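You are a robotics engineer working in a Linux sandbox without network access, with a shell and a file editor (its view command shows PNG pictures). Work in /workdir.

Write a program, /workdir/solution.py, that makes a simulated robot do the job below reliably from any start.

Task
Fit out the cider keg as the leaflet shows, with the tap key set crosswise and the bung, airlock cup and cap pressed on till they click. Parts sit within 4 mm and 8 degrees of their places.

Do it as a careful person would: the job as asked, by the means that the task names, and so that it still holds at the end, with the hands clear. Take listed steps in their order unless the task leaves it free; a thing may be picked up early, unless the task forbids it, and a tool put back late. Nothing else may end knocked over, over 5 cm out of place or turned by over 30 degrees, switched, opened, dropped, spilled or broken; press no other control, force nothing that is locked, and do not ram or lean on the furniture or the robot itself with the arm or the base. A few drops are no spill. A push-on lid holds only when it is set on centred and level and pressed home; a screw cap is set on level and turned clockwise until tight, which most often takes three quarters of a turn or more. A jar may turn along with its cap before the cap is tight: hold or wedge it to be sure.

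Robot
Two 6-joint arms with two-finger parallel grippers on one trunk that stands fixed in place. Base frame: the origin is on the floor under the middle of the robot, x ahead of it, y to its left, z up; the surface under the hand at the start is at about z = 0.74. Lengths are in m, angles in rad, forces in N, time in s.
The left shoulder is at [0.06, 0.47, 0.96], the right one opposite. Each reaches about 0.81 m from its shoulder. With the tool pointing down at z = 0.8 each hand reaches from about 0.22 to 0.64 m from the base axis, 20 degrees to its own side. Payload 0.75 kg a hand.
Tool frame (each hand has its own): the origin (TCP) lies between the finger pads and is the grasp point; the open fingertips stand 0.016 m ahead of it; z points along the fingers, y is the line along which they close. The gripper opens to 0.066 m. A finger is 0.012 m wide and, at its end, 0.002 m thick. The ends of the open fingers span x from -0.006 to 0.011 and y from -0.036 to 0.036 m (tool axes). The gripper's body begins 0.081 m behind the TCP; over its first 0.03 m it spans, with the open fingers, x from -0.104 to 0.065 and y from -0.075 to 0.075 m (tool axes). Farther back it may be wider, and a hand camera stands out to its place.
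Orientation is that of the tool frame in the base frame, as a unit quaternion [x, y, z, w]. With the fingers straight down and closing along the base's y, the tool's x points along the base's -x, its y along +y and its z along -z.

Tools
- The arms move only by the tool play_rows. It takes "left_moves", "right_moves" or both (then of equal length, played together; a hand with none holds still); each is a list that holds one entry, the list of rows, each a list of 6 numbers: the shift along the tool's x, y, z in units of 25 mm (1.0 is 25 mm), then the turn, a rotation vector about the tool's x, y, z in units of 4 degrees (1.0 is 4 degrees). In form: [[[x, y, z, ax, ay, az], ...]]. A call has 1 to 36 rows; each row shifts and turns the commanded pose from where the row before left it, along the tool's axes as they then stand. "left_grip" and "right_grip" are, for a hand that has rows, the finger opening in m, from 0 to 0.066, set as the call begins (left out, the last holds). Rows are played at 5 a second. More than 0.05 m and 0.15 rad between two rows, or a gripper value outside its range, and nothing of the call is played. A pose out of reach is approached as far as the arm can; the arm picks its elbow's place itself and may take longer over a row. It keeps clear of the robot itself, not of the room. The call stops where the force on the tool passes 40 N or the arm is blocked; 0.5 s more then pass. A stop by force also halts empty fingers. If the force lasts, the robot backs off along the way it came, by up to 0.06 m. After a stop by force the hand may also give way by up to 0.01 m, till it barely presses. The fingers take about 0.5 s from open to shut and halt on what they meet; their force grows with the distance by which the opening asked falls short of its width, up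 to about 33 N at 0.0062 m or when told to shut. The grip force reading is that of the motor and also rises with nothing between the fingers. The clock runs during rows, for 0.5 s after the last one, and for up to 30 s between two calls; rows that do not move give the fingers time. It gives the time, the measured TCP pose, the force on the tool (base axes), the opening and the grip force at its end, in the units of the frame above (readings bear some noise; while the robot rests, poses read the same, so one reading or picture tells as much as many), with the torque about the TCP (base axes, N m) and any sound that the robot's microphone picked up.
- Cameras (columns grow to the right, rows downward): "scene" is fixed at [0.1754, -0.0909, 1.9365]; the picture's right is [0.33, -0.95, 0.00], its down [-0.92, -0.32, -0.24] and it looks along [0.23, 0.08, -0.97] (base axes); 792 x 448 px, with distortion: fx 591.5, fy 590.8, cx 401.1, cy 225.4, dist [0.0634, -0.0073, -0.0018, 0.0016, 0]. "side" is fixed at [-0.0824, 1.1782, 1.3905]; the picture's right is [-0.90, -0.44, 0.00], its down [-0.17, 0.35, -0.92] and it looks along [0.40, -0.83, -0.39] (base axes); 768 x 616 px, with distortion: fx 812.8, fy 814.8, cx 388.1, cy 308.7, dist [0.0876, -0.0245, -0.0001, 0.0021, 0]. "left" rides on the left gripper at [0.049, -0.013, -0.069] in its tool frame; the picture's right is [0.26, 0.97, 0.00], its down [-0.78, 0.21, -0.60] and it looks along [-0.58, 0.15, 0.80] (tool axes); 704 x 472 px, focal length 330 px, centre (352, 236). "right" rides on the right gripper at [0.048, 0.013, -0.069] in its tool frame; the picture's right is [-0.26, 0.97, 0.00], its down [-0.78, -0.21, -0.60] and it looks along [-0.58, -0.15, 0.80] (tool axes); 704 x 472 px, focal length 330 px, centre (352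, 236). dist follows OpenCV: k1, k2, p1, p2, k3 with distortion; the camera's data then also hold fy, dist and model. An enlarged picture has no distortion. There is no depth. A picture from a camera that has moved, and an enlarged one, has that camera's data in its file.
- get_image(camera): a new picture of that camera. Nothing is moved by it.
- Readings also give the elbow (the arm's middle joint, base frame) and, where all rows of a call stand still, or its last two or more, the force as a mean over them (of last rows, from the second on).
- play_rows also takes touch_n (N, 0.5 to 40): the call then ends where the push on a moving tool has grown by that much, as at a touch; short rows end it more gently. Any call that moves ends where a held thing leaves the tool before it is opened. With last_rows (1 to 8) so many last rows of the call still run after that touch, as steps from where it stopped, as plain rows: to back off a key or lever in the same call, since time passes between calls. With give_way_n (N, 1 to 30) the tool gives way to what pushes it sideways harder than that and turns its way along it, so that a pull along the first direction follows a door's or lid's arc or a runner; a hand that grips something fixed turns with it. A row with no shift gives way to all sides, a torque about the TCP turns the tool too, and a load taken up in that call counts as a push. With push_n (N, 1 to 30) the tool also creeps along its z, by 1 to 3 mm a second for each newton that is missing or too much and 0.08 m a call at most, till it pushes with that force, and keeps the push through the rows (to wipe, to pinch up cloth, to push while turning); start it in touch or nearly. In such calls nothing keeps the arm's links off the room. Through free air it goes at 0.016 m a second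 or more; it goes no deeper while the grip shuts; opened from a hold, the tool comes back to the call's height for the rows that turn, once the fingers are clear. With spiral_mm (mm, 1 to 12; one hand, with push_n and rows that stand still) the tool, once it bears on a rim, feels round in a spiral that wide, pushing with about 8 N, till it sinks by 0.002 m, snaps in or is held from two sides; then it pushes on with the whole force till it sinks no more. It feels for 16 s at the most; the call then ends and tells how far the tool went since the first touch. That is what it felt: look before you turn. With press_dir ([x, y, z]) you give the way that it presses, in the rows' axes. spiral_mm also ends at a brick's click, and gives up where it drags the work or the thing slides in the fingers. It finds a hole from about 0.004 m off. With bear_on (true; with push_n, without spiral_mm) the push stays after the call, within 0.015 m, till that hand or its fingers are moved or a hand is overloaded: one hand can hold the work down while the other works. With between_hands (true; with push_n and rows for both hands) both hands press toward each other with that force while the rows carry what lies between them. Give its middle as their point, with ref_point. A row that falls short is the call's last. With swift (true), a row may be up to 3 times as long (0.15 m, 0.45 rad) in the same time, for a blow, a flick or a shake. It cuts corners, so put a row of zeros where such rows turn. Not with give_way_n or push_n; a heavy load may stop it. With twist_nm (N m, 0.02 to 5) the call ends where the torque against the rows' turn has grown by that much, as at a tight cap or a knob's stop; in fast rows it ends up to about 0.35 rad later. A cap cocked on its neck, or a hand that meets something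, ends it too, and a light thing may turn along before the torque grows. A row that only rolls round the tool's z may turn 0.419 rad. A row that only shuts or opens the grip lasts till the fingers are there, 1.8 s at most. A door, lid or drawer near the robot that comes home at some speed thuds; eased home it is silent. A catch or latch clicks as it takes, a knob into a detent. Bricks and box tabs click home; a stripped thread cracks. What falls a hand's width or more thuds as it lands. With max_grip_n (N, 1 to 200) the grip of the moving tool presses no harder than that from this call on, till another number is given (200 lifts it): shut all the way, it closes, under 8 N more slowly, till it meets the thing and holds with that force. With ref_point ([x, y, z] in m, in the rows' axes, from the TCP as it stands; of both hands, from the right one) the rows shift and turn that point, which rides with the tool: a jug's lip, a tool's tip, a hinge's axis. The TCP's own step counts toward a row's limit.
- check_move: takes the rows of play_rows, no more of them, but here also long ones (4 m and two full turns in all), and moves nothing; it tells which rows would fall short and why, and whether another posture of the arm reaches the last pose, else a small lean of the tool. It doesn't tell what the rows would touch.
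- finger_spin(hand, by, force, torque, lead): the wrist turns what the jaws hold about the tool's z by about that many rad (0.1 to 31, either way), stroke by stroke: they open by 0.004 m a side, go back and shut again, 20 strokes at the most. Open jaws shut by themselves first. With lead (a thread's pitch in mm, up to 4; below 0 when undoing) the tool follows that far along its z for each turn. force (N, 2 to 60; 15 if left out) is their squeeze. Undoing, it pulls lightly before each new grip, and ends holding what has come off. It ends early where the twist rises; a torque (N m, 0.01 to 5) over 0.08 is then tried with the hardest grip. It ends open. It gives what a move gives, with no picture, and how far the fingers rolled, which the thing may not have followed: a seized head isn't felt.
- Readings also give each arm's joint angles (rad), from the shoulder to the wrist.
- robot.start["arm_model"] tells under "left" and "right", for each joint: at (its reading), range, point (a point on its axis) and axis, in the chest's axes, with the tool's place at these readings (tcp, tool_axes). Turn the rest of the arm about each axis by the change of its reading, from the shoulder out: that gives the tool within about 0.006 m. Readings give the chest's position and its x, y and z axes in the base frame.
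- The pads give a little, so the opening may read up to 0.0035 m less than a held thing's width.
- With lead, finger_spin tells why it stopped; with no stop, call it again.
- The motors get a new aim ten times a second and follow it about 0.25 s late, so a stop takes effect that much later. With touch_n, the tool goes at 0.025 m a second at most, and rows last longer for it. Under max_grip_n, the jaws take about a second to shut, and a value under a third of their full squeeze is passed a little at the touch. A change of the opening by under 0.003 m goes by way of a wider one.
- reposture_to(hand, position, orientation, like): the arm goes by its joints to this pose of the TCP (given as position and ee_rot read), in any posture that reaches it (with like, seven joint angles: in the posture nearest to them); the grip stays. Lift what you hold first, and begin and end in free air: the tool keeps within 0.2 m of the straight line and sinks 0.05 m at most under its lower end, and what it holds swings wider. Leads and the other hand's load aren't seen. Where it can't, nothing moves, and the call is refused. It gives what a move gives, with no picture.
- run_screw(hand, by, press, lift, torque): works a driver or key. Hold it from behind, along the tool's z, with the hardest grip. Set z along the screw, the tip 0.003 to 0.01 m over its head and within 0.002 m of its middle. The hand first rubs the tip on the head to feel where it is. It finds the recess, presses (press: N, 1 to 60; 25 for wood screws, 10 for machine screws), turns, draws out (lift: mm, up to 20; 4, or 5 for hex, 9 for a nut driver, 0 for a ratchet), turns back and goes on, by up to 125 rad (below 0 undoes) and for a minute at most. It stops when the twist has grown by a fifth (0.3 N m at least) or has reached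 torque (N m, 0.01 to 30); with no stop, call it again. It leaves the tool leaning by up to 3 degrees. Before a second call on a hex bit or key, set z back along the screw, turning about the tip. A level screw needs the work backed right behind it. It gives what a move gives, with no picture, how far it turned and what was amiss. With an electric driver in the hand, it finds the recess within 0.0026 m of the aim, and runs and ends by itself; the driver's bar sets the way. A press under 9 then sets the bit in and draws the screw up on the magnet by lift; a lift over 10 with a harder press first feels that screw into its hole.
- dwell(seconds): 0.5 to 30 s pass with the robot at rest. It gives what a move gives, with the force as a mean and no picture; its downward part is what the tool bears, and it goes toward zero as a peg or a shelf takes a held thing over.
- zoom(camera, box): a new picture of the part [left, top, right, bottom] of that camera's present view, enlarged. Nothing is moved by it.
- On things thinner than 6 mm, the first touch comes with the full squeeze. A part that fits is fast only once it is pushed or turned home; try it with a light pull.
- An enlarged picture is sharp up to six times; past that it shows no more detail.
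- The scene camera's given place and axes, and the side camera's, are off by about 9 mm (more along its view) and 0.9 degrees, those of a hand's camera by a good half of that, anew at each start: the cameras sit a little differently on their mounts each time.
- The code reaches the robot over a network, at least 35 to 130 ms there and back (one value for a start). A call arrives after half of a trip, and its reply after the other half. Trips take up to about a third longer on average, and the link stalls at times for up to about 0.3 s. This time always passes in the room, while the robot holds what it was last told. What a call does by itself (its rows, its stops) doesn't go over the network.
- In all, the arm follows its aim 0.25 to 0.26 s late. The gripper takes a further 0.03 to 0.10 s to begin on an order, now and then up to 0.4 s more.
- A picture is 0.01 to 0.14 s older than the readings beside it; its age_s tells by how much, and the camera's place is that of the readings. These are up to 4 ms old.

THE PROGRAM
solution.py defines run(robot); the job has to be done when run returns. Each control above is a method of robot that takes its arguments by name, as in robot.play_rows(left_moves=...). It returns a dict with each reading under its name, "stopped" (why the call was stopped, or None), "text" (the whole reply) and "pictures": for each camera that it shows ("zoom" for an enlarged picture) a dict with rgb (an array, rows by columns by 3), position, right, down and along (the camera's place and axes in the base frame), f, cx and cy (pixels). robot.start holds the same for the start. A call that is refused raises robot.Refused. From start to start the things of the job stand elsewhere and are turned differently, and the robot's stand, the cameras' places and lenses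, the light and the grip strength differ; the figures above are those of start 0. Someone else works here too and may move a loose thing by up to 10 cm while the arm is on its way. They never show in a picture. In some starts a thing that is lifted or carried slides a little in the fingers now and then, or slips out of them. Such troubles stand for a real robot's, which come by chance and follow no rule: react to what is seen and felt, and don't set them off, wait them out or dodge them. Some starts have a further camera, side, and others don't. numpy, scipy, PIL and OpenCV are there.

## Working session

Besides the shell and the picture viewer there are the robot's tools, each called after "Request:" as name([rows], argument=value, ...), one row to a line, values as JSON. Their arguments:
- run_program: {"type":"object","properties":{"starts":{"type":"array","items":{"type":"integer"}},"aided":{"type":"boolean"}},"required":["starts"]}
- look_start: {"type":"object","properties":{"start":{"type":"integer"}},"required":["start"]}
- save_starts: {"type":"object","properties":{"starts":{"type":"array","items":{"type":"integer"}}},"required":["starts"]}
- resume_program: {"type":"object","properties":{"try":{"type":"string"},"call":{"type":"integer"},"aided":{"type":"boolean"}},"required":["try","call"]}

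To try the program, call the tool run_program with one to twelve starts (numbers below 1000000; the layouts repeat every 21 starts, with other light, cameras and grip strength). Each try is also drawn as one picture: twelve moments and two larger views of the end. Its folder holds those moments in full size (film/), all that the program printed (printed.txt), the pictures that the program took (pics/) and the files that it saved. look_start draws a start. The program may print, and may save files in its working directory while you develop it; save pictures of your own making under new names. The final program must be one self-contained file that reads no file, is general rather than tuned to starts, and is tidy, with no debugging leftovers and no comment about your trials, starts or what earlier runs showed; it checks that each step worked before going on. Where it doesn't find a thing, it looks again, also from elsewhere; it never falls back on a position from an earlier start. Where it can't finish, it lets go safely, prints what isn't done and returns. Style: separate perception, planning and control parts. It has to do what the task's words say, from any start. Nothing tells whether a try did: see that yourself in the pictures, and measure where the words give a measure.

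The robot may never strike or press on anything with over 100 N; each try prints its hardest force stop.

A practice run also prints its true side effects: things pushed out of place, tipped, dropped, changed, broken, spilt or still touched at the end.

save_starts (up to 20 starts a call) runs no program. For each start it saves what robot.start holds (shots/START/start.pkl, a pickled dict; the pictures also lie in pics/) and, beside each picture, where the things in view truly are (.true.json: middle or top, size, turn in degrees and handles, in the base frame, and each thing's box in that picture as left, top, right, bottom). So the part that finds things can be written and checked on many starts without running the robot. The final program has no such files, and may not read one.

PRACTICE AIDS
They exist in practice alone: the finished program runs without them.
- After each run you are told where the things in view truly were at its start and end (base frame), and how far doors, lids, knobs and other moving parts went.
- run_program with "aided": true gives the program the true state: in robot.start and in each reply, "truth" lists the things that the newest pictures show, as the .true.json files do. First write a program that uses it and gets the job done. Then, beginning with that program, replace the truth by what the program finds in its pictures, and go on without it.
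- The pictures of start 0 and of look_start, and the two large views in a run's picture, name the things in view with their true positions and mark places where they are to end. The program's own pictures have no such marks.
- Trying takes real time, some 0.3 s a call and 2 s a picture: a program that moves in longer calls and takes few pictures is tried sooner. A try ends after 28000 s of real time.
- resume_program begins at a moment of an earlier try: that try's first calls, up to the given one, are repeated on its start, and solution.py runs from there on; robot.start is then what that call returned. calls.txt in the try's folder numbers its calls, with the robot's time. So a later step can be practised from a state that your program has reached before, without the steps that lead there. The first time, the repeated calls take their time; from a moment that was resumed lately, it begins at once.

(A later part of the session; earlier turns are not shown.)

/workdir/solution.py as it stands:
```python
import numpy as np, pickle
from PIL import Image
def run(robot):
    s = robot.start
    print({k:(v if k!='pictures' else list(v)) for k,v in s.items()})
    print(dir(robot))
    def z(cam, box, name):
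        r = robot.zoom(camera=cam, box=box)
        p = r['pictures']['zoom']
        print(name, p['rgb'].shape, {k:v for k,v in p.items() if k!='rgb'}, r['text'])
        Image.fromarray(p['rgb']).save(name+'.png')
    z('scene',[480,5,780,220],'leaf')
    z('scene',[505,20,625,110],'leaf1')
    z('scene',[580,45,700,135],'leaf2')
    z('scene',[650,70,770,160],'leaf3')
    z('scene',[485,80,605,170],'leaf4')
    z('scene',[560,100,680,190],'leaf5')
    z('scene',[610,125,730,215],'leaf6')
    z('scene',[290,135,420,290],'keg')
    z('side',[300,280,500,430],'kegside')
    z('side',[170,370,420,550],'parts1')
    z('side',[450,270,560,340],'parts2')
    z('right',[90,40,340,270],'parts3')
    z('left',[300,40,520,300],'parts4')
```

View /tmp/a.png

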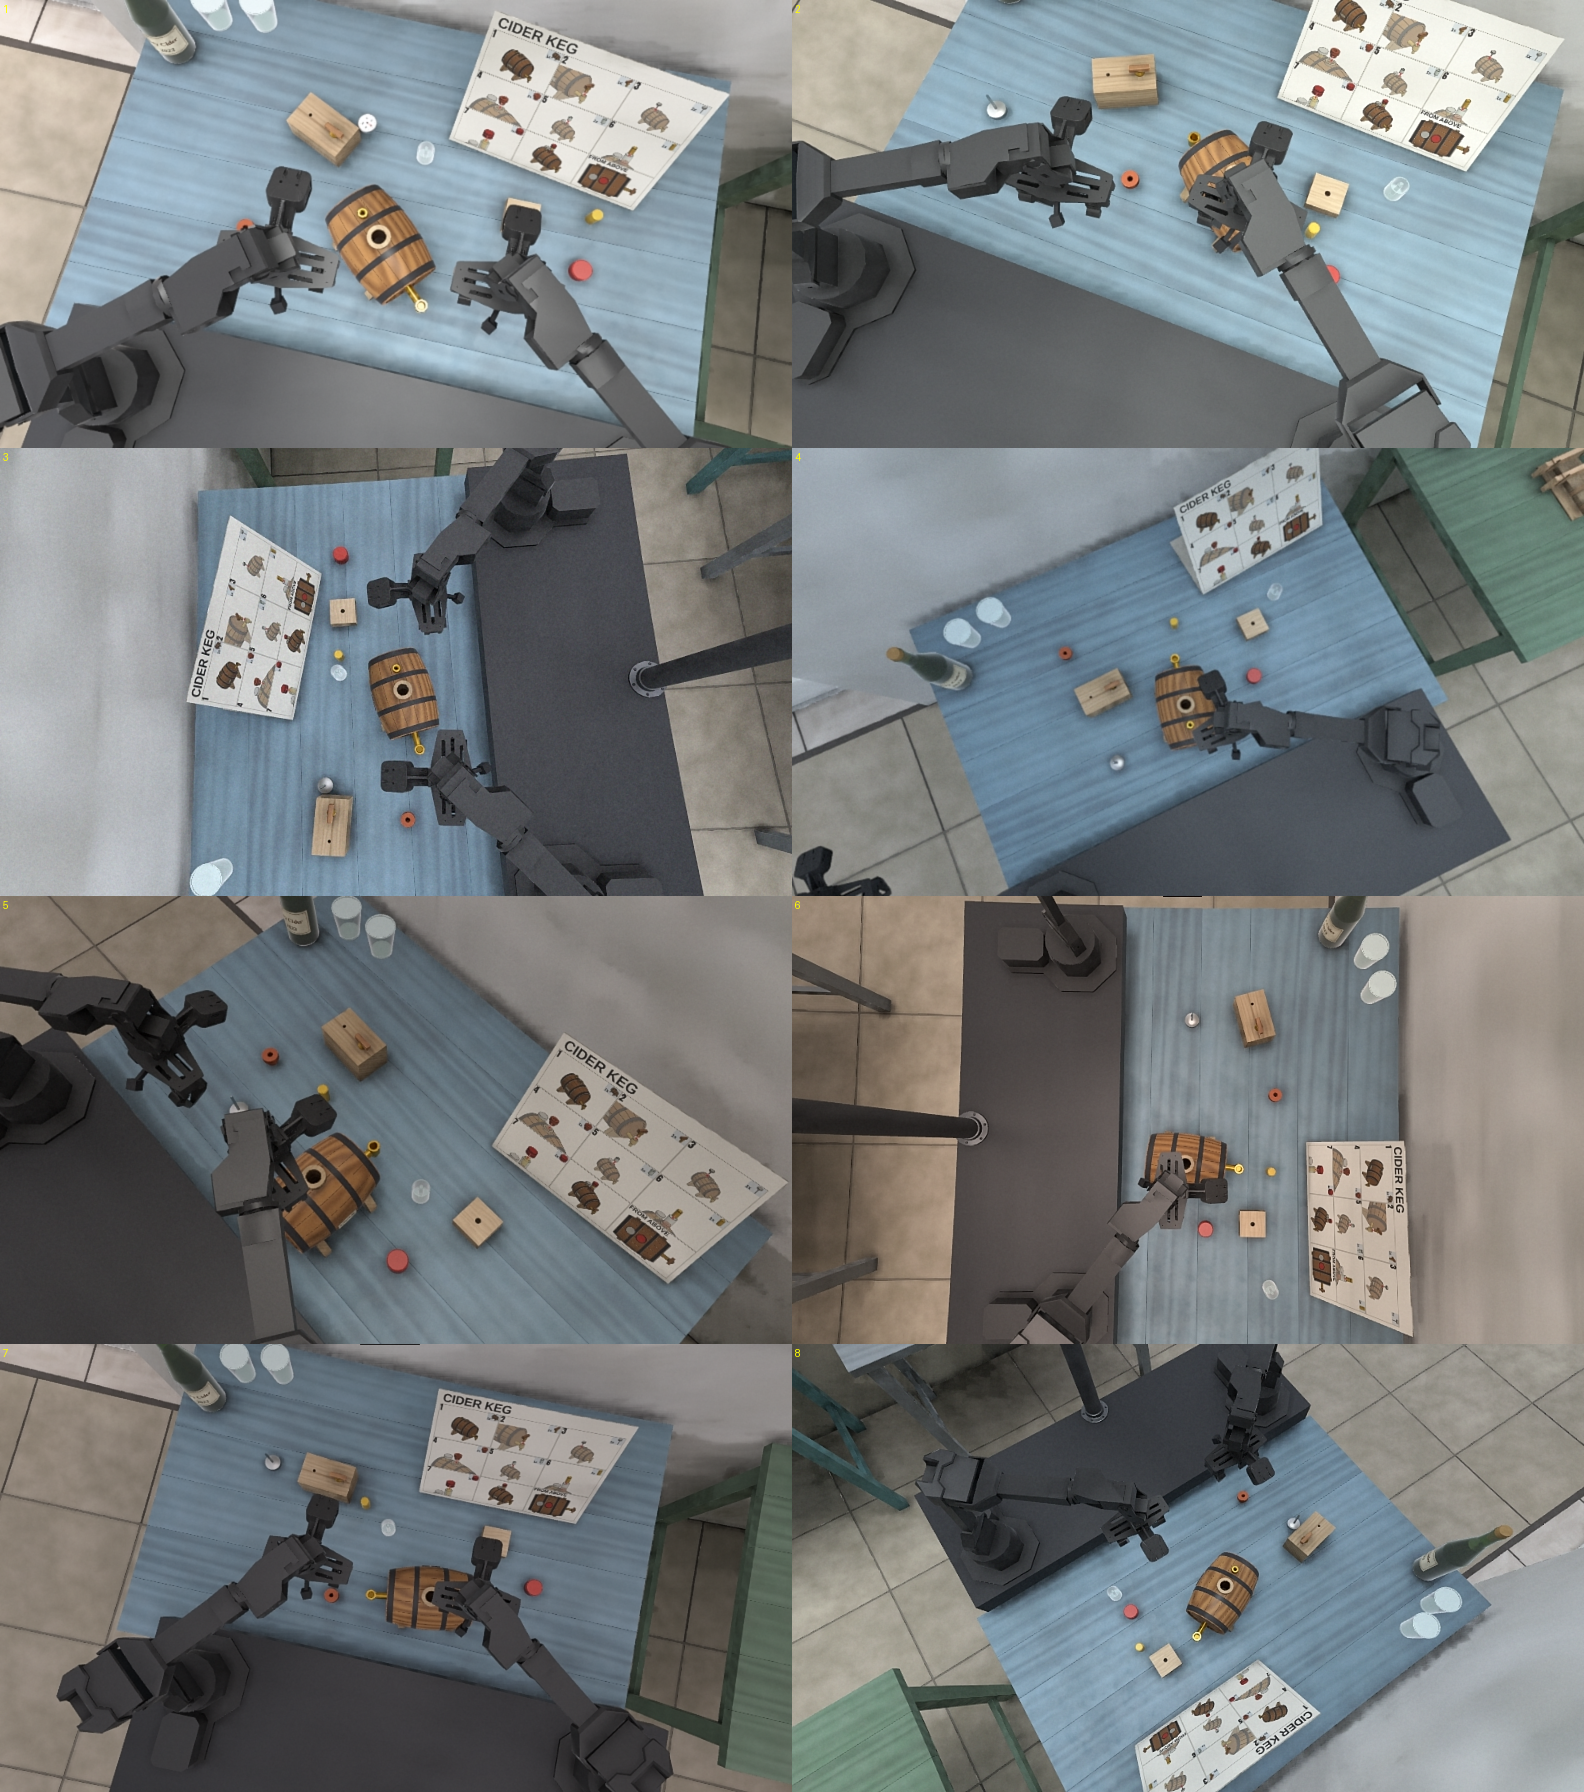

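View /tmp/b.png

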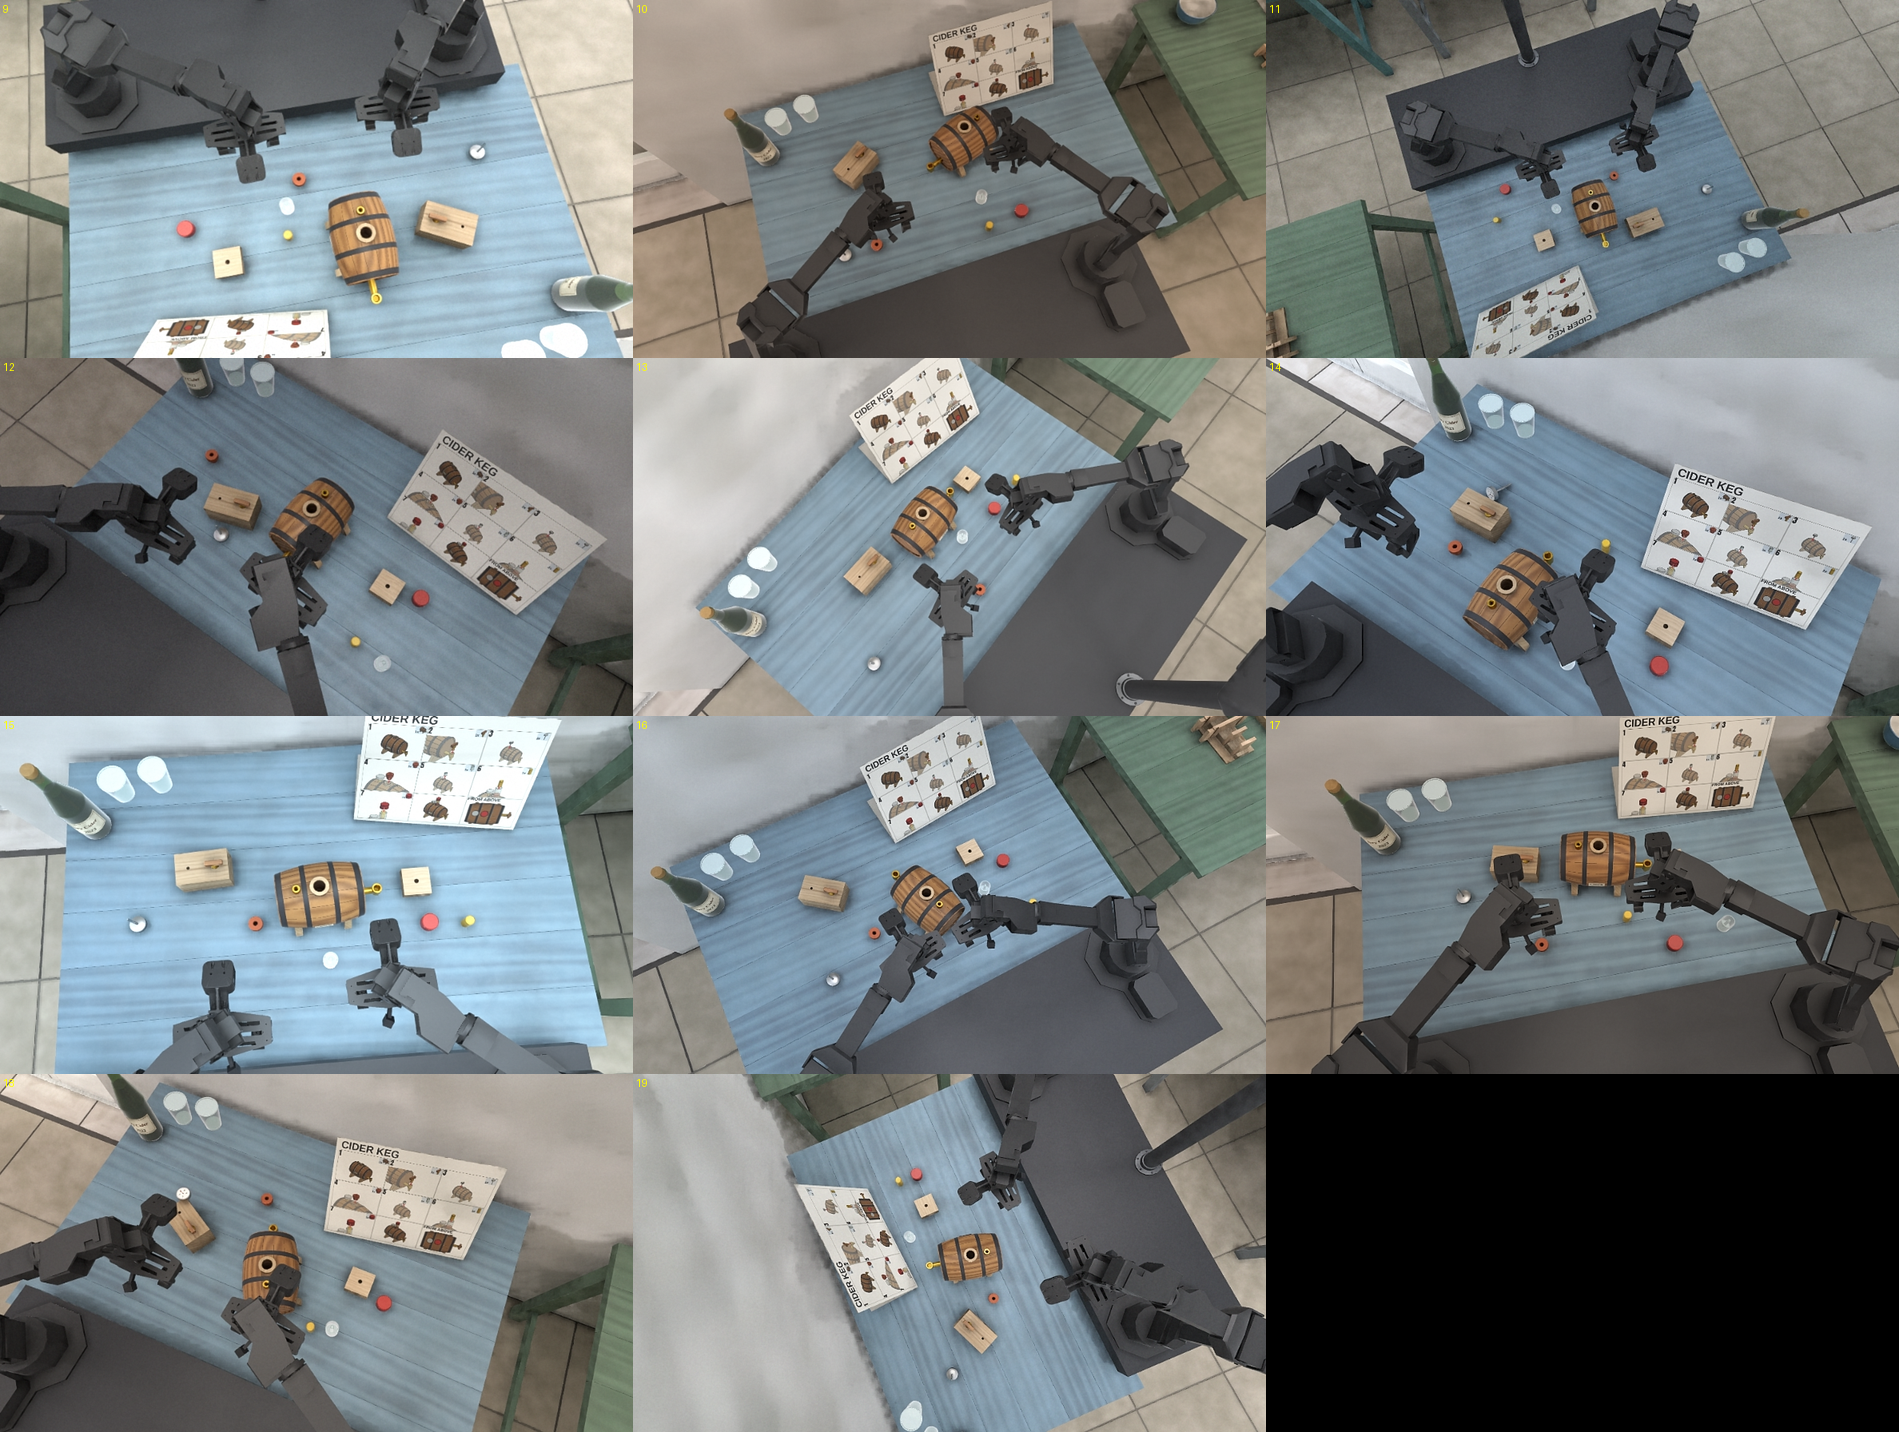

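Request:
save_starts(starts=[20,21,22,23,24,25,26,27,28,29,30,31,32,33,34,35,36,37,38,39])

```text
shots/20: start.pkl, pics/000_scene.true.json, pics/000_right.true.json, pics/000_left.true.json, pics/000_side.true.json
shots/21: start.pkl, pics/000_scene.true.json, pics/000_right.true.json, pics/000_left.true.json, pics/000_side.true.json
shots/22: start.pkl, pics/000_scene.true.json, pics/000_right.true.json, pics/000_left.true.json, pics/000_side.true.json
shots/23: start.pkl, pics/000_scene.true.json, pics/000_right.true.json, pics/000_left.true.json, pics/000_side.true.json
shots/24: start.pkl, pics/000_scene.true.json, pics/000_right.true.json, pics/000_left.true.json, pics/000_side.true.json
shots/25: start.pkl, pics/000_scene.true.json, pics/000_right.true.json, pics/000_left.true.json, pics/000_side.true.json
shots/26: start.pkl, pics/000_scene.true.json, pics/000_right.true.json, pics/000_left.true.json, pics/000_side.true.json
shots/27: start.pkl, pics/000_scene.true.json, pics/000_right.true.json, pics/000_left.true.json, pics/000_side.true.json
shots/28: start.pkl, pics/000_scene.true.json, pics/000_right.true.json, pics/000_left.true.json, pics/000_side.true.json
shots/29: start.pkl, pics/000_scene.true.json, pics/000_right.true.json, pics/000_left.true.json, pics/000_side.true.json
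shots/30: start.pkl, pics/000_scene.true.json, pics/000_right.true.json, pics/000_left.true.json, pics/000_side.true.json
shots/31: start.pkl, pics/000_scene.true.json, pics/000_right.true.json, pics/000_left.true.json, pics/000_side.true.json
shots/32: start.pkl, pics/000_scene.true.json, pics/000_right.true.json, pics/000_left.true.json, pics/000_side.true.json
shots/33: start.pkl, pics/000_scene.true.json, pics/000_right.true.json, pics/000_left.true.json, pics/000_side.true.json
shots/34: start.pkl, pics/000_scene.true.json, pics/000_right.true.json, pics/000_left.true.json, pics/000_side.true.json
shots/35: start.pkl, pics/000_scene.true.json, pics/000_right.true.json, pics/000_left.true.json, pics/000_side.true.json
shots/36: start.pkl, pics/000_scene.true.json, pics/000_right.true.json, pics/000_left.true.json, pics/000_side.true.json
shots/37: start.pkl, pics/000_scene.true.json, pics/000_right.true.json, pics/000_left.true.json, pics/000_side.true.json
shots/38: start.pkl, pics/000_scene.true.json, pics/000_right.true.json, pics/000_left.true.json, pics/000_side.true.json
shots/39: start.pkl, pics/000_scene.true.json, pics/000_right.true.json, pics/000_left.true.json, pics/000_side.true.json
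```

```bash
cd /workdir && cat > /tmp/pnp.py <<'EOF'
import json,pickle,glob,numpy as np,cv2
from scipy.optimize import least_squares
from scipy.spatial.transform import Rotation as Rot
np.set_printoptions(precision=1,suppress=True,linewidth=200)
for s in list(range(20,40)):
    st=pickle.load(open(f'shots/{s}/start.pkl','rb'))
    if s in (20,21,22,35,39):
        th={}
        for f in glob.glob(f'shots/{s}/pics/*.true.json'):
            for t in json.load(open(f))['things']: th[t['name']]=t
        print('START',s,list(st['pictures']))
        for n in sorted(th):
            t=th[n]; print('   %-20s'%n,t['centre'],t['yaw'],t['tilt'],t['foot_top_z'])
for s in range(40):
    st=pickle.load(open(f'shots/{s}/start.pkl','rb'))
    p=st['pictures']['scene']
    out='%2d %s f=%.0f pos=%s side=%s'%(s,p['rgb'].shape,p['f'],np.round(p['position'],2).tolist(),'side' in st['pictures'])
    for cam in ('left','right'):
        p=st['pictures'][cam]
        R=np.array([p['right'],p['down'],p['along']]).T
        e=[]
        for t in json.load(open(f'shots/{s}/pics/000_{cam}.true.json'))['things']:
            b=t['box']
            if t['name'] in('oak keg','leaflet','tall fitting block') or b[0]<=0 or b[1]<=0 or b[2]>=703 or b[3]>=471: continue
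            q=R.T@(np.array(t['centre'])-p['position'])
            e.append(np.array([(b[0]+b[2])/2,(b[1]+b[3])/2])-(q[:2]/q[2]*p['f']+[p['cx'],p['cy']]))
        out+=' | %s f=%.0f n=%d %s'%(cam,p['f'],len(e),np.mean(e,0) if e else '')
    print(out)
EOF
python3 /tmp/pnp.py
```

```text
START 20 ['scene', 'right', 'left', 'side']
   airlock bell         [0.459, -0.416, 0.763] -95.0 0 [0.74, 0.785]
   airlock cap          [0.568, -0.033, 0.753] 132.0 0 [0.74, 0.767]
   airlock cup          [0.474, 0.094, 0.779] -160.0 0 [0.74, 0.819]
   bored bung           [0.447, 0.214, 0.755] 170.0 0 [0.74, 0.77]
   dial thermometer     [0.476, 0.46, 0.778] 50.0 180 [0.74, 0.816]
   oak keg              [0.323, -0.066, 0.831] 99.0 0 [0.74, 0.923]
   tap key              [0.573, 0.155, 0.811] -104.0 0 [0.788, 0.834]
START 21 ['scene', 'right', 'left', 'side']
   airlock bell         [0.446, -0.281, 0.763] 42.0 0 [0.74, 0.785]
   airlock cap          [0.434, -0.351, 0.753] -129.0 0 [0.74, 0.767]
   airlock cup          [0.323, -0.269, 0.779] -42.0 0 [0.74, 0.819]
   bored bung           [0.403, 0.336, 0.755] -109.0 0 [0.74, 0.77]
   dial thermometer     [0.291, 0.416, 0.778] -178.0 180 [0.74, 0.816]
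   low fitting block    [0.54, -0.2, 0.754] -90.0 0 [0.74, 0.768]
   oak keg              [0.424, 0.105, 0.831] -160.0 0 [0.74, 0.923]
   tall fitting block   [0.557, 0.364, 0.776] -112.0 0 [0.74, 0.812]
   tap key              [0.545, 0.334, 0.811] -112.0 0 [0.788, 0.834]
START 22 ['scene', 'right', 'left', 'side']
   airlock bell         [0.573, -0.348, 0.763] 146.0 0 [0.74, 0.785]
   airlock cap          [0.457, -0.339, 0.753] -56.0 0 [0.74, 0.767]
   airlock cup          [0.626, 0.025, 0.779] -132.0 0 [0.74, 0.819]
   bored bung           [0.393, 0.358, 0.755] 50.0 0 [0.74, 0.77]
   dial thermometer     [0.656, 0.155, 0.778] 153.0 4 [0.738, 0.818]
   low fitting block    [0.54, -0.2, 0.754] -90.0 0 [0.74, 0.768]
   oak keg              [0.389, 0.052, 0.831] -133.0 0 [0.74, 0.923]
   tap key              [0.619, 0.217, 0.811] -115.0 0 [0.788, 0.834]
START 35 ['scene', 'right', 'left', 'side']
   airlock bell         [0.651, 0.083, 0.763] 36.0 0 [0.74, 0.785]
   airlock cap          [0.451, -0.181, 0.753] -69.0 0 [0.74, 0.767]
   airlock cup          [0.343, 0.003, 0.779] -136.0 0 [0.74, 0.819]
   bored bung           [0.439, 0.416, 0.755] 33.0 0 [0.74, 0.77]
   dial thermometer     [0.656, 0.432, 0.752] -162.0 74 [0.719, 0.785]
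   low fitting block    [0.54, -0.15, 0.754] -90.0 0 [0.74, 0.768]
   oak keg              [0.414, 0.181, 0.831] -1.0 0 [0.74, 0.923]
   tall fitting block   [0.548, 0.412, 0.776] -88.0 0 [0.74, 0.812]
   tap key              [0.549, 0.379, 0.811] -88.0 0 [0.788, 0.834]
START 39 ['scene', 'right', 'left', 'side']
   airlock bell         [0.367, -0.12, 0.763] 30.0 0 [0.74, 0.785]
   airlock cap          [0.51, -0.284, 0.753] 0.0 0 [0.74, 0.767]
   airlock cup          [0.382, -0.177, 0.779] -10.0 0 [0.74, 0.819]
   bored bung           [0.676, 0.158, 0.755] 66.0 0 [0.74, 0.77]
   dial thermometer     [0.572, 0.368, 0.79] -20.0 1 [0.751, 0.828]
   low fitting block    [0.54, -0.2, 0.754] -90.0 0 [0.74, 0.768]
   oak keg              [0.473, 0.039, 0.831] 24.0 0 [0.74, 0.923]
   tall fitting block   [0.503, 0.328, 0.776] -120.0 0 [0.74, 0.812]
   tap key              [0.487, 0.299, 0.811] -120.0 0 [0.788, 0.834]Traceback (most recent call last):
  File "/tmp/pnp.py", line 23, in <module>
    b=t['box']
      ~^^^^^^^
KeyError: 'box'
```

```bash
cd /workdir && sed -i "s/b=t\['box'\]/b=t.get('box')\n            if not b: continue/; s/if s in (20,21,22,35,39):/if 0:/" /tmp/pnp.py && python3 /tmp/pnp.py
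```

```text
 0 (448, 792, 3) f=592 pos=[0.18, -0.09, 1.94] side=True | left f=330 n=3 [7.9 3.5] | right f=330 n=4 [  5.5 -13.9]
 1 (448, 792, 3) f=534 pos=[0.24, 0.01, 1.86] side=True | left f=330 n=4 [  1.5 -17.2] | right f=330 n=4 [2.  4.8]
 2 (448, 792, 3) f=592 pos=[0.08, -0.19, 1.9] side=True | left f=330 n=2 [-13.2  12.9] | right f=330 n=5 [12.9 -9.5]
 3 (448, 792, 3) f=413 pos=[0.39, 0.12, 1.87] side=True | left f=330 n=3 [ 9.4 16.6] | right f=330 n=3 [9.8 5.9]
 4 (448, 792, 3) f=482 pos=[0.25, 0.02, 2.13] side=True | left f=330 n=0  | right f=330 n=4 [ 1.9 28.8]
 5 (448, 792, 3) f=592 pos=[0.22, -0.44, 1.9] side=True | left f=330 n=4 [-13.8  10.9] | right f=330 n=2 [ 9.6 15.5]
 6 (448, 792, 3) f=447 pos=[0.37, -0.04, 2.02] side=True | left f=330 n=0  | right f=330 n=3 [ -4.5 -15.1]
 7 (448, 792, 3) f=448 pos=[0.29, 0.05, 1.92] side=True | left f=330 n=4 [ 2.3 -6.5] | right f=330 n=2 [ 12.8 -15.5]
 8 (448, 792, 3) f=368 pos=[0.68, -0.22, 1.87] side=True | left f=330 n=3 [8.3 2.9] | right f=330 n=4 [ 5.1 16.8]
 9 (448, 792, 3) f=542 pos=[0.69, 0.02, 1.89] side=True | left f=330 n=4 [-10.1 -13.5] | right f=330 n=5 [ 6.7 -5.8]
10 (448, 792, 3) f=592 pos=[-0.06, 0.04, 2.24] side=True | left f=330 n=5 [ 5.2 39.3] | right f=330 n=2 [-14.   17.1]
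11 (448, 792, 3) f=372 pos=[0.61, -0.05, 2.0] side=True | left f=330 n=2 [0.9 4.9] | right f=330 n=5 [ 8.6 -0.6]
12 (448, 792, 3) f=556 pos=[0.2, -0.31, 1.91] side=True | left f=330 n=3 [-6.6  2.6] | right f=330 n=4 [  3.6 -13.5]
13 (448, 792, 3) f=579 pos=[0.19, 0.28, 2.27] side=True | left f=330 n=4 [15.2  6.1] | right f=330 n=4 [ 0.9 21.5]
14 (448, 792, 3) f=592 pos=[0.15, -0.17, 1.88] side=True | left f=330 n=5 [14.1 15.8] | right f=330 n=3 [  4.3 -15.1]
15 (448, 792, 3) f=592 pos=[0.3, -0.02, 1.94] side=True | left f=330 n=4 [-8.8 -2.3] | right f=330 n=5 [-3.2  1.5]
16 (448, 792, 3) f=583 pos=[0.08, 0.12, 2.21] side=True | left f=330 n=4 [-12.6 -16.4] | right f=330 n=3 [-12.2  -8.2]
17 (448, 792, 3) f=536 pos=[0.08, 0.1, 1.91] side=True | left f=330 n=4 [ -4.2 -11.2] | right f=330 n=4 [6.8 8.7]
18 (448, 792, 3) f=493 pos=[0.23, -0.21, 1.86] side=True | left f=330 n=3 [ 2.5 -3.8] | right f=330 n=4 [14.9  4.1]
19 (448, 792, 3) f=381 pos=[0.55, 0.11, 1.89] side=True | left f=330 n=4 [20.7 17. ] | right f=330 n=4 [-9.7  4.7]
20 (448, 792, 3) f=381 pos=[0.42, 0.19, 1.9] side=True | left f=330 n=3 [ -1.1 -12.4] | right f=330 n=2 [-8.7 -7.2]
21 (448, 792, 3) f=470 pos=[0.46, 0.2, 1.94] side=True | left f=330 n=3 [7.6 8.6] | right f=330 n=4 [ 7.1 -7.6]
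22 (448, 792, 3) f=483 pos=[0.48, 0.08, 1.87] side=True | left f=330 n=4 [  0.9 -12.9] | right f=330 n=3 [ 6.7 11.4]
23 (448, 792, 3) f=583 pos=[0.39, -0.21, 1.96] side=True | left f=330 n=2 [-3.6  4.9] | right f=330 n=5 [ 10.4 -10.4]
24 (448, 792, 3) f=433 pos=[0.19, 0.18, 2.0] side=True | left f=330 n=0  | right f=330 n=3 [13.8  2.7]
25 (448, 792, 3) f=456 pos=[0.39, -0.2, 1.95] side=True | left f=330 n=3 [-20.9 -15.8] | right f=330 n=3 [ 9.7 30.2]
26 (448, 792, 3) f=326 pos=[-0.13, -0.0, 1.48] side=True | left f=330 n=4 [-17.2  14.5] | right f=330 n=4 [-3.3 20.1]
27 (448, 792, 3) f=396 pos=[0.24, -0.04, 1.87] side=True | left f=330 n=3 [ 13.6 -25.7] | right f=330 n=4 [  8.1 -14.7]
28 (448, 792, 3) f=486 pos=[0.16, -0.09, 1.88] side=True | left f=330 n=4 [12.5 -5.3] | right f=330 n=3 [ 15.3 -17.9]
29 (448, 792, 3) f=592 pos=[0.69, 0.12, 1.88] side=True | left f=330 n=4 [5.  2.1] | right f=330 n=4 [ 1.5 14.7]
30 (448, 792, 3) f=592 pos=[0.06, 0.15, 2.24] side=True | left f=330 n=4 [-12.3 -10. ] | right f=330 n=5 [-0.4 -6.4]
31 (448, 792, 3) f=538 pos=[0.06, -0.16, 1.92] side=True | left f=330 n=3 [-7.1 20. ] | right f=330 n=3 [-12.3  19.8]
32 (448, 792, 3) f=545 pos=[0.58, 0.02, 2.01] side=True | left f=330 n=3 [-6.8  6.7] | right f=330 n=5 [ 1.5 -1.3]
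33 (448, 792, 3) f=499 pos=[0.17, 0.04, 2.09] side=True | left f=330 n=0  | right f=330 n=3 [  9.1 -11. ]
34 (448, 792, 3) f=404 pos=[0.26, -0.09, 1.95] side=True | left f=330 n=4 [19.9 23.2] | right f=330 n=3 [-3.6 25.6]
35 (448, 792, 3) f=329 pos=[0.58, 0.12, 1.93] side=True | left f=330 n=3 [17.1  4.8] | right f=330 n=4 [  2.9 -16.6]
36 (448, 792, 3) f=432 pos=[0.58, 0.09, 1.95] side=True | left f=330 n=3 [-9.2  3.9] | right f=330 n=4 [-7.5 -4.1]
37 (448, 792, 3) f=503 pos=[0.32, -0.36, 1.86] side=True | left f=330 n=3 [-10.4   0.8] | right f=330 n=4 [-10.  -13.7]
38 (448, 792, 3) f=592 pos=[0.06, -0.07, 2.28] side=True | left f=330 n=4 [-0.8 -6.3] | right f=330 n=4 [16.7 15.7]
39 (448, 792, 3) f=426 pos=[0.25, -0.29, 1.84] side=True | left f=330 n=3 [-0.9  1.5] | right f=330 n=4 [7.7 6.9]
```

```bash
cd /workdir && cat > dev/base.py <<'EOF'
import numpy as np, time, pickle
from scipy.spatial.transform import Rotation as Rot
np.set_printoptions(precision=4,suppress=True,linewidth=200)
def pose(p,R):
    T=np.eye(4); T[:3,:3]=R; T[:3,3]=p; return T
def rv(v): return Rot.from_rotvec(v).as_matrix()
def logR(R): return Rot.from_matrix(R).as_rotvec()
def tool_R(az,tilt,roll=0):
    """fingers lean by tilt from straight down toward azimuth az"""
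    return rv([0,0,az])@rv([0,-tilt,0])@np.diag([-1.,1,-1])@rv([0,0,roll])
def read(r,h): return pose(r[h+'_position'],Rot.from_quat(r[h+'_ee_rot']).as_matrix())
def rows_to(A,B,step=0.03,turn=0.1):
    w=logR(A[:3,:3].T@B[:3,:3]); d=B[:3,3]-A[:3,3]
    n=max(1,int(np.ceil(max(np.linalg.norm(d)/step,np.linalg.norm(w)/turn))))
    out=[]
    for i in range(n):
        R=A[:3,:3]@rv(w*i/n)
        out.append([*(R.T@d/n/0.025),*(np.degrees(w/n)/4)])
    return [[float(x) for x in r] for r in out]
class Bot:
    def __init__(s,robot):
        s.robot=robot; s.r=robot.start; s.cmd={h:read(s.r,h) for h in('left','right')}; s.log=[]
    def go(s,h,T,grip=None,step=0.03,turn=0.1,pad=0,**kw):
        rows=rows_to(s.cmd[h],T,step,turn)+[[0]*6]*pad
        for i in range(0,len(rows),36):
            a={h+'_moves':[rows[i:i+36]],**kw}
            if grip is not None: a[h+'_grip']=grip
            t=time.time()
            s.r=s.robot.play_rows(**a)
            s.dt=time.time()-t
        s.cmd[h]=T.copy()
        return s.r
    def err(s,h):
        M=read(s.r,h); C=s.cmd[h]
        return 'dp %s dr %s F %s'%(np.round((M[:3,3]-C[:3,3])*1000,1),np.round(np.degrees(logR(M[:3,:3]@C[:3,:3].T)),2),s.r[h+'_contact_force'])
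EOF
cat > dev/e1.py <<'EOF'
def run(robot):
    b=Bot(robot); h='left'
    t0=time.time()
    for i in range(2):
        r=b.go(h,b.cmd[h],pad=2); print('still',b.err(h),b.dt,list(r['pictures']))
    print(r['text']); print(list(r))
    T=pose([0.40,0.25,1.02],tool_R(-0.5,0.3))
    r=b.go(h,T); print('move',b.err(h),b.dt,r['time']); print(r['text'])
    for i in range(3):
        r=b.go(h,b.cmd[h],pad=2); print('still',b.err(h),b.dt,r['time'])
    r=b.r=robot.dwell(seconds=2); print('dwell',b.err(h))
    for ax in range(3):
        for sg in (1,1,1,1,1,1,-1,-1,-1,-1,-1,-1,-1,-1):
            T=T.copy(); T[ax,3]+=0.001*sg
            r=b.go(h,T); print('ax',ax,sg,np.array(r[h+'_position']),b.err(h),np.array(r[h+'_joint angles']))
    print(robot.check_move(left_moves=[rows_to(T,pose([0.7,0.0,1.0],tool_R(0,0)))])['text'])
    print('wall',time.time()-t0)
EOF
cat dev/base.py dev/e1.py > solution.py
```

```text
(no output)
```

Request:
run_program(starts=[0])

```text
start 0: the program ran to its end; ended at 44 s after 50 calls; force stops 0; side effects: none; picture: runs/004_start0/film.png
truly, at the start (base frame, m): oak keg middle [0.424, 0.105, 0.831], turned -160.0 degrees; tap key middle [0.545, 0.334, 0.811], turned -112.0 degrees; dial thermometer middle [0.291, 0.416, 0.778], turned -178.0 degrees; airlock bell middle [0.446, -0.281, 0.763], turned 42.0 degrees; bored bung middle [0.403, 0.336, 0.755], turned -109.0 degrees; airlock cup middle [0.323, -0.269, 0.779], turned -42.0 degrees; airlock cap middle [0.434, -0.351, 0.753], turned -129.0 degrees; low fitting block middle [0.54, -0.2, 0.754], turned -90.0 degrees; tall fitting block middle [0.557, 0.364, 0.776], turned -112.0 degrees
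truly, at the end (base frame, m): oak keg middle [0.424, 0.105, 0.831], turned -160.0 degrees; tap key middle [0.545, 0.334, 0.811], turned -112.0 degrees; dial thermometer middle [0.291, 0.416, 0.778], turned -178.0 degrees; airlock bell middle [0.446, -0.281, 0.763], turned 42.0 degrees; bored bung middle [0.403, 0.336, 0.755], turned -109.0 degrees; airlock cup middle [0.323, -0.269, 0.779], turned -42.0 degrees; airlock cap middle [0.434, -0.351, 0.753], turned -129.0 degrees; tall fitting block middle [0.557, 0.364, 0.776], turned -112.0 degrees; low fitting block middle [0.54, -0.2, 0.754], turned -90.0 degrees
 0.     1.784 -0.028  1.101  0.101]
ax 1 -1 [0.397  0.2501 1.0143] dp [-1.   1.1 -5.7] dr [0.31 0.87 0.22] F [0.3, 1.5, -3.0] [ 0.592 -0.026  0.     1.782 -0.028  1.101  0.105]
ax 1 -1 [0.3971 0.2499 1.0146] dp [-0.9  1.9 -5.4] dr [0.27 0.74 0.19] F [-2.0, 2.7, -3.8] [ 0.592 -0.026  0.     1.782 -0.028  1.101  0.105]
ax 2 1 [0.3967 0.249  1.0151] dp [-1.3  1.  -5.9] dr [0.27 0.74 0.19] F [-2.1, 2.1, -4.0] [ 0.593 -0.026  0.     1.78  -0.03   1.101  0.106]
ax 2 1 [0.3968 0.249  1.0158] dp [-1.2  1.  -6.2] dr [0.27 0.74 0.19] F [-3.1, 3.0, -5.4] [ 0.593 -0.026  0.     1.778 -0.03   1.107  0.106]
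ax 2 1 [0.3969 0.249  1.0161] dp [-1.1  1.  -6.9] dr [0.27 0.74 0.19] F [-2.1, 2.0, -4.5] [ 0.593 -0.026  0.     1.777 -0.03   1.107  0.106]
ax 2 1 [0.397  0.2488 1.0171] dp [-1.   0.8 -6.9] dr [0.31 0.87 0.22] F [-1.9, 2.1, -4.6] [ 0.593 -0.026  0.     1.773 -0.03   1.112  0.106]
ax 2 1 [0.3974 0.2486 1.0189] dp [-0.6  0.6 -6.1] dr [0.27 0.74 0.19] F [-2.5, 2.8, -4.4] [ 0.593 -0.026  0.     1.768 -0.03   1.115  0.106]
ax 2 1 [0.3973 0.2486 1.0193] dp [-0.7  0.6 -6.7] dr [0.27 0.74 0.19] F [-3.4, 2.1, -5.9] [ 0.593 -0.026  0.     1.766 -0.03   1.117  0.106]
ax 2 -1 [0.3971 0.2485 1.0196] dp [-0.9  0.5 -5.4] dr [0.27 0.74 0.19] F [-1.4, 1.5, -2.6] [ 0.593 -0.026  0.     1.766 -0.03   1.117  0.106]
ax 2 -1 [0.3972 0.2485 1.0198] dp [-0.8  0.5 -4.2] dr [0.27 0.74 0.19] F [-0.9, 1.1, -1.6] [ 0.595 -0.026  0.     1.766 -0.03   1.117  0.106]
ax 2 -1 [0.3974 0.2483 1.02  ] dp [-0.6  0.3 -3. ] dr [0.25 0.63 0.2 ] F [1.5, 0.6, -1.2] [ 0.595 -0.026  0.     1.766 -0.03   1.117  0.106]
ax 2 -1 [0.3981 0.2478 1.0202] dp [ 0.1 -0.2 -1.8] dr [0.11 0.55 0.18] F [2.2, -1.2, 2.1] [ 0.595 -0.026  0.     1.766 -0.03   1.114  0.106]
ax 2 -1 [0.3984 0.2475 1.0203] dp [ 0.4 -0.5 -0.7] dr [0.08 0.44 0.19] F [2.1, -0.3, 1.2] [ 0.595 -0.028  0.     1.766 -0.03   1.112  0.106]
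ax 2 -1 [0.399  0.2471 1.0199] dp [ 1.  -0.9 -0.1] dr [-0.    0.11  0.2 ] F [5.1, -3.0, 3.5] [ 0.595 -0.028  0.     1.766 -0.03   1.105  0.106]
ax 2 -1 [0.3989 0.2471 1.0197] dp [ 0.9 -0.9  0.7] dr [-0.    0.11  0.2 ] F [4.0, -1.8, 2.5] [ 0.595 -0.028  0.     1.768 -0.03   1.105  0.106]
ax 2 -1 [0.3986 0.2474 1.0186] dp [ 0.6 -0.6  0.6] dr [-0.    0.11  0.2 ] F [3.6, -2.8, 2.9] [ 0.595 -0.028  0.     1.772 -0.03   1.1    0.106]
left hand would fall short: row 7, 8, 9, 10, 11, 12, 13, 14 (row 7: the arm is stretched; short by 0.015 m and 0.017 rad; no clear posture reaches the last pose from here)
wall 28.315773487091064
```

```bash
cd /workdir; cat runs/002*/printed.txt | cut -c1-400; ls runs/002*/pics | head
```

```text
cat: 'runs/002*/printed.txt': No such file or directory
ls: cannot access 'runs/002*/pics': No such file or directory
```

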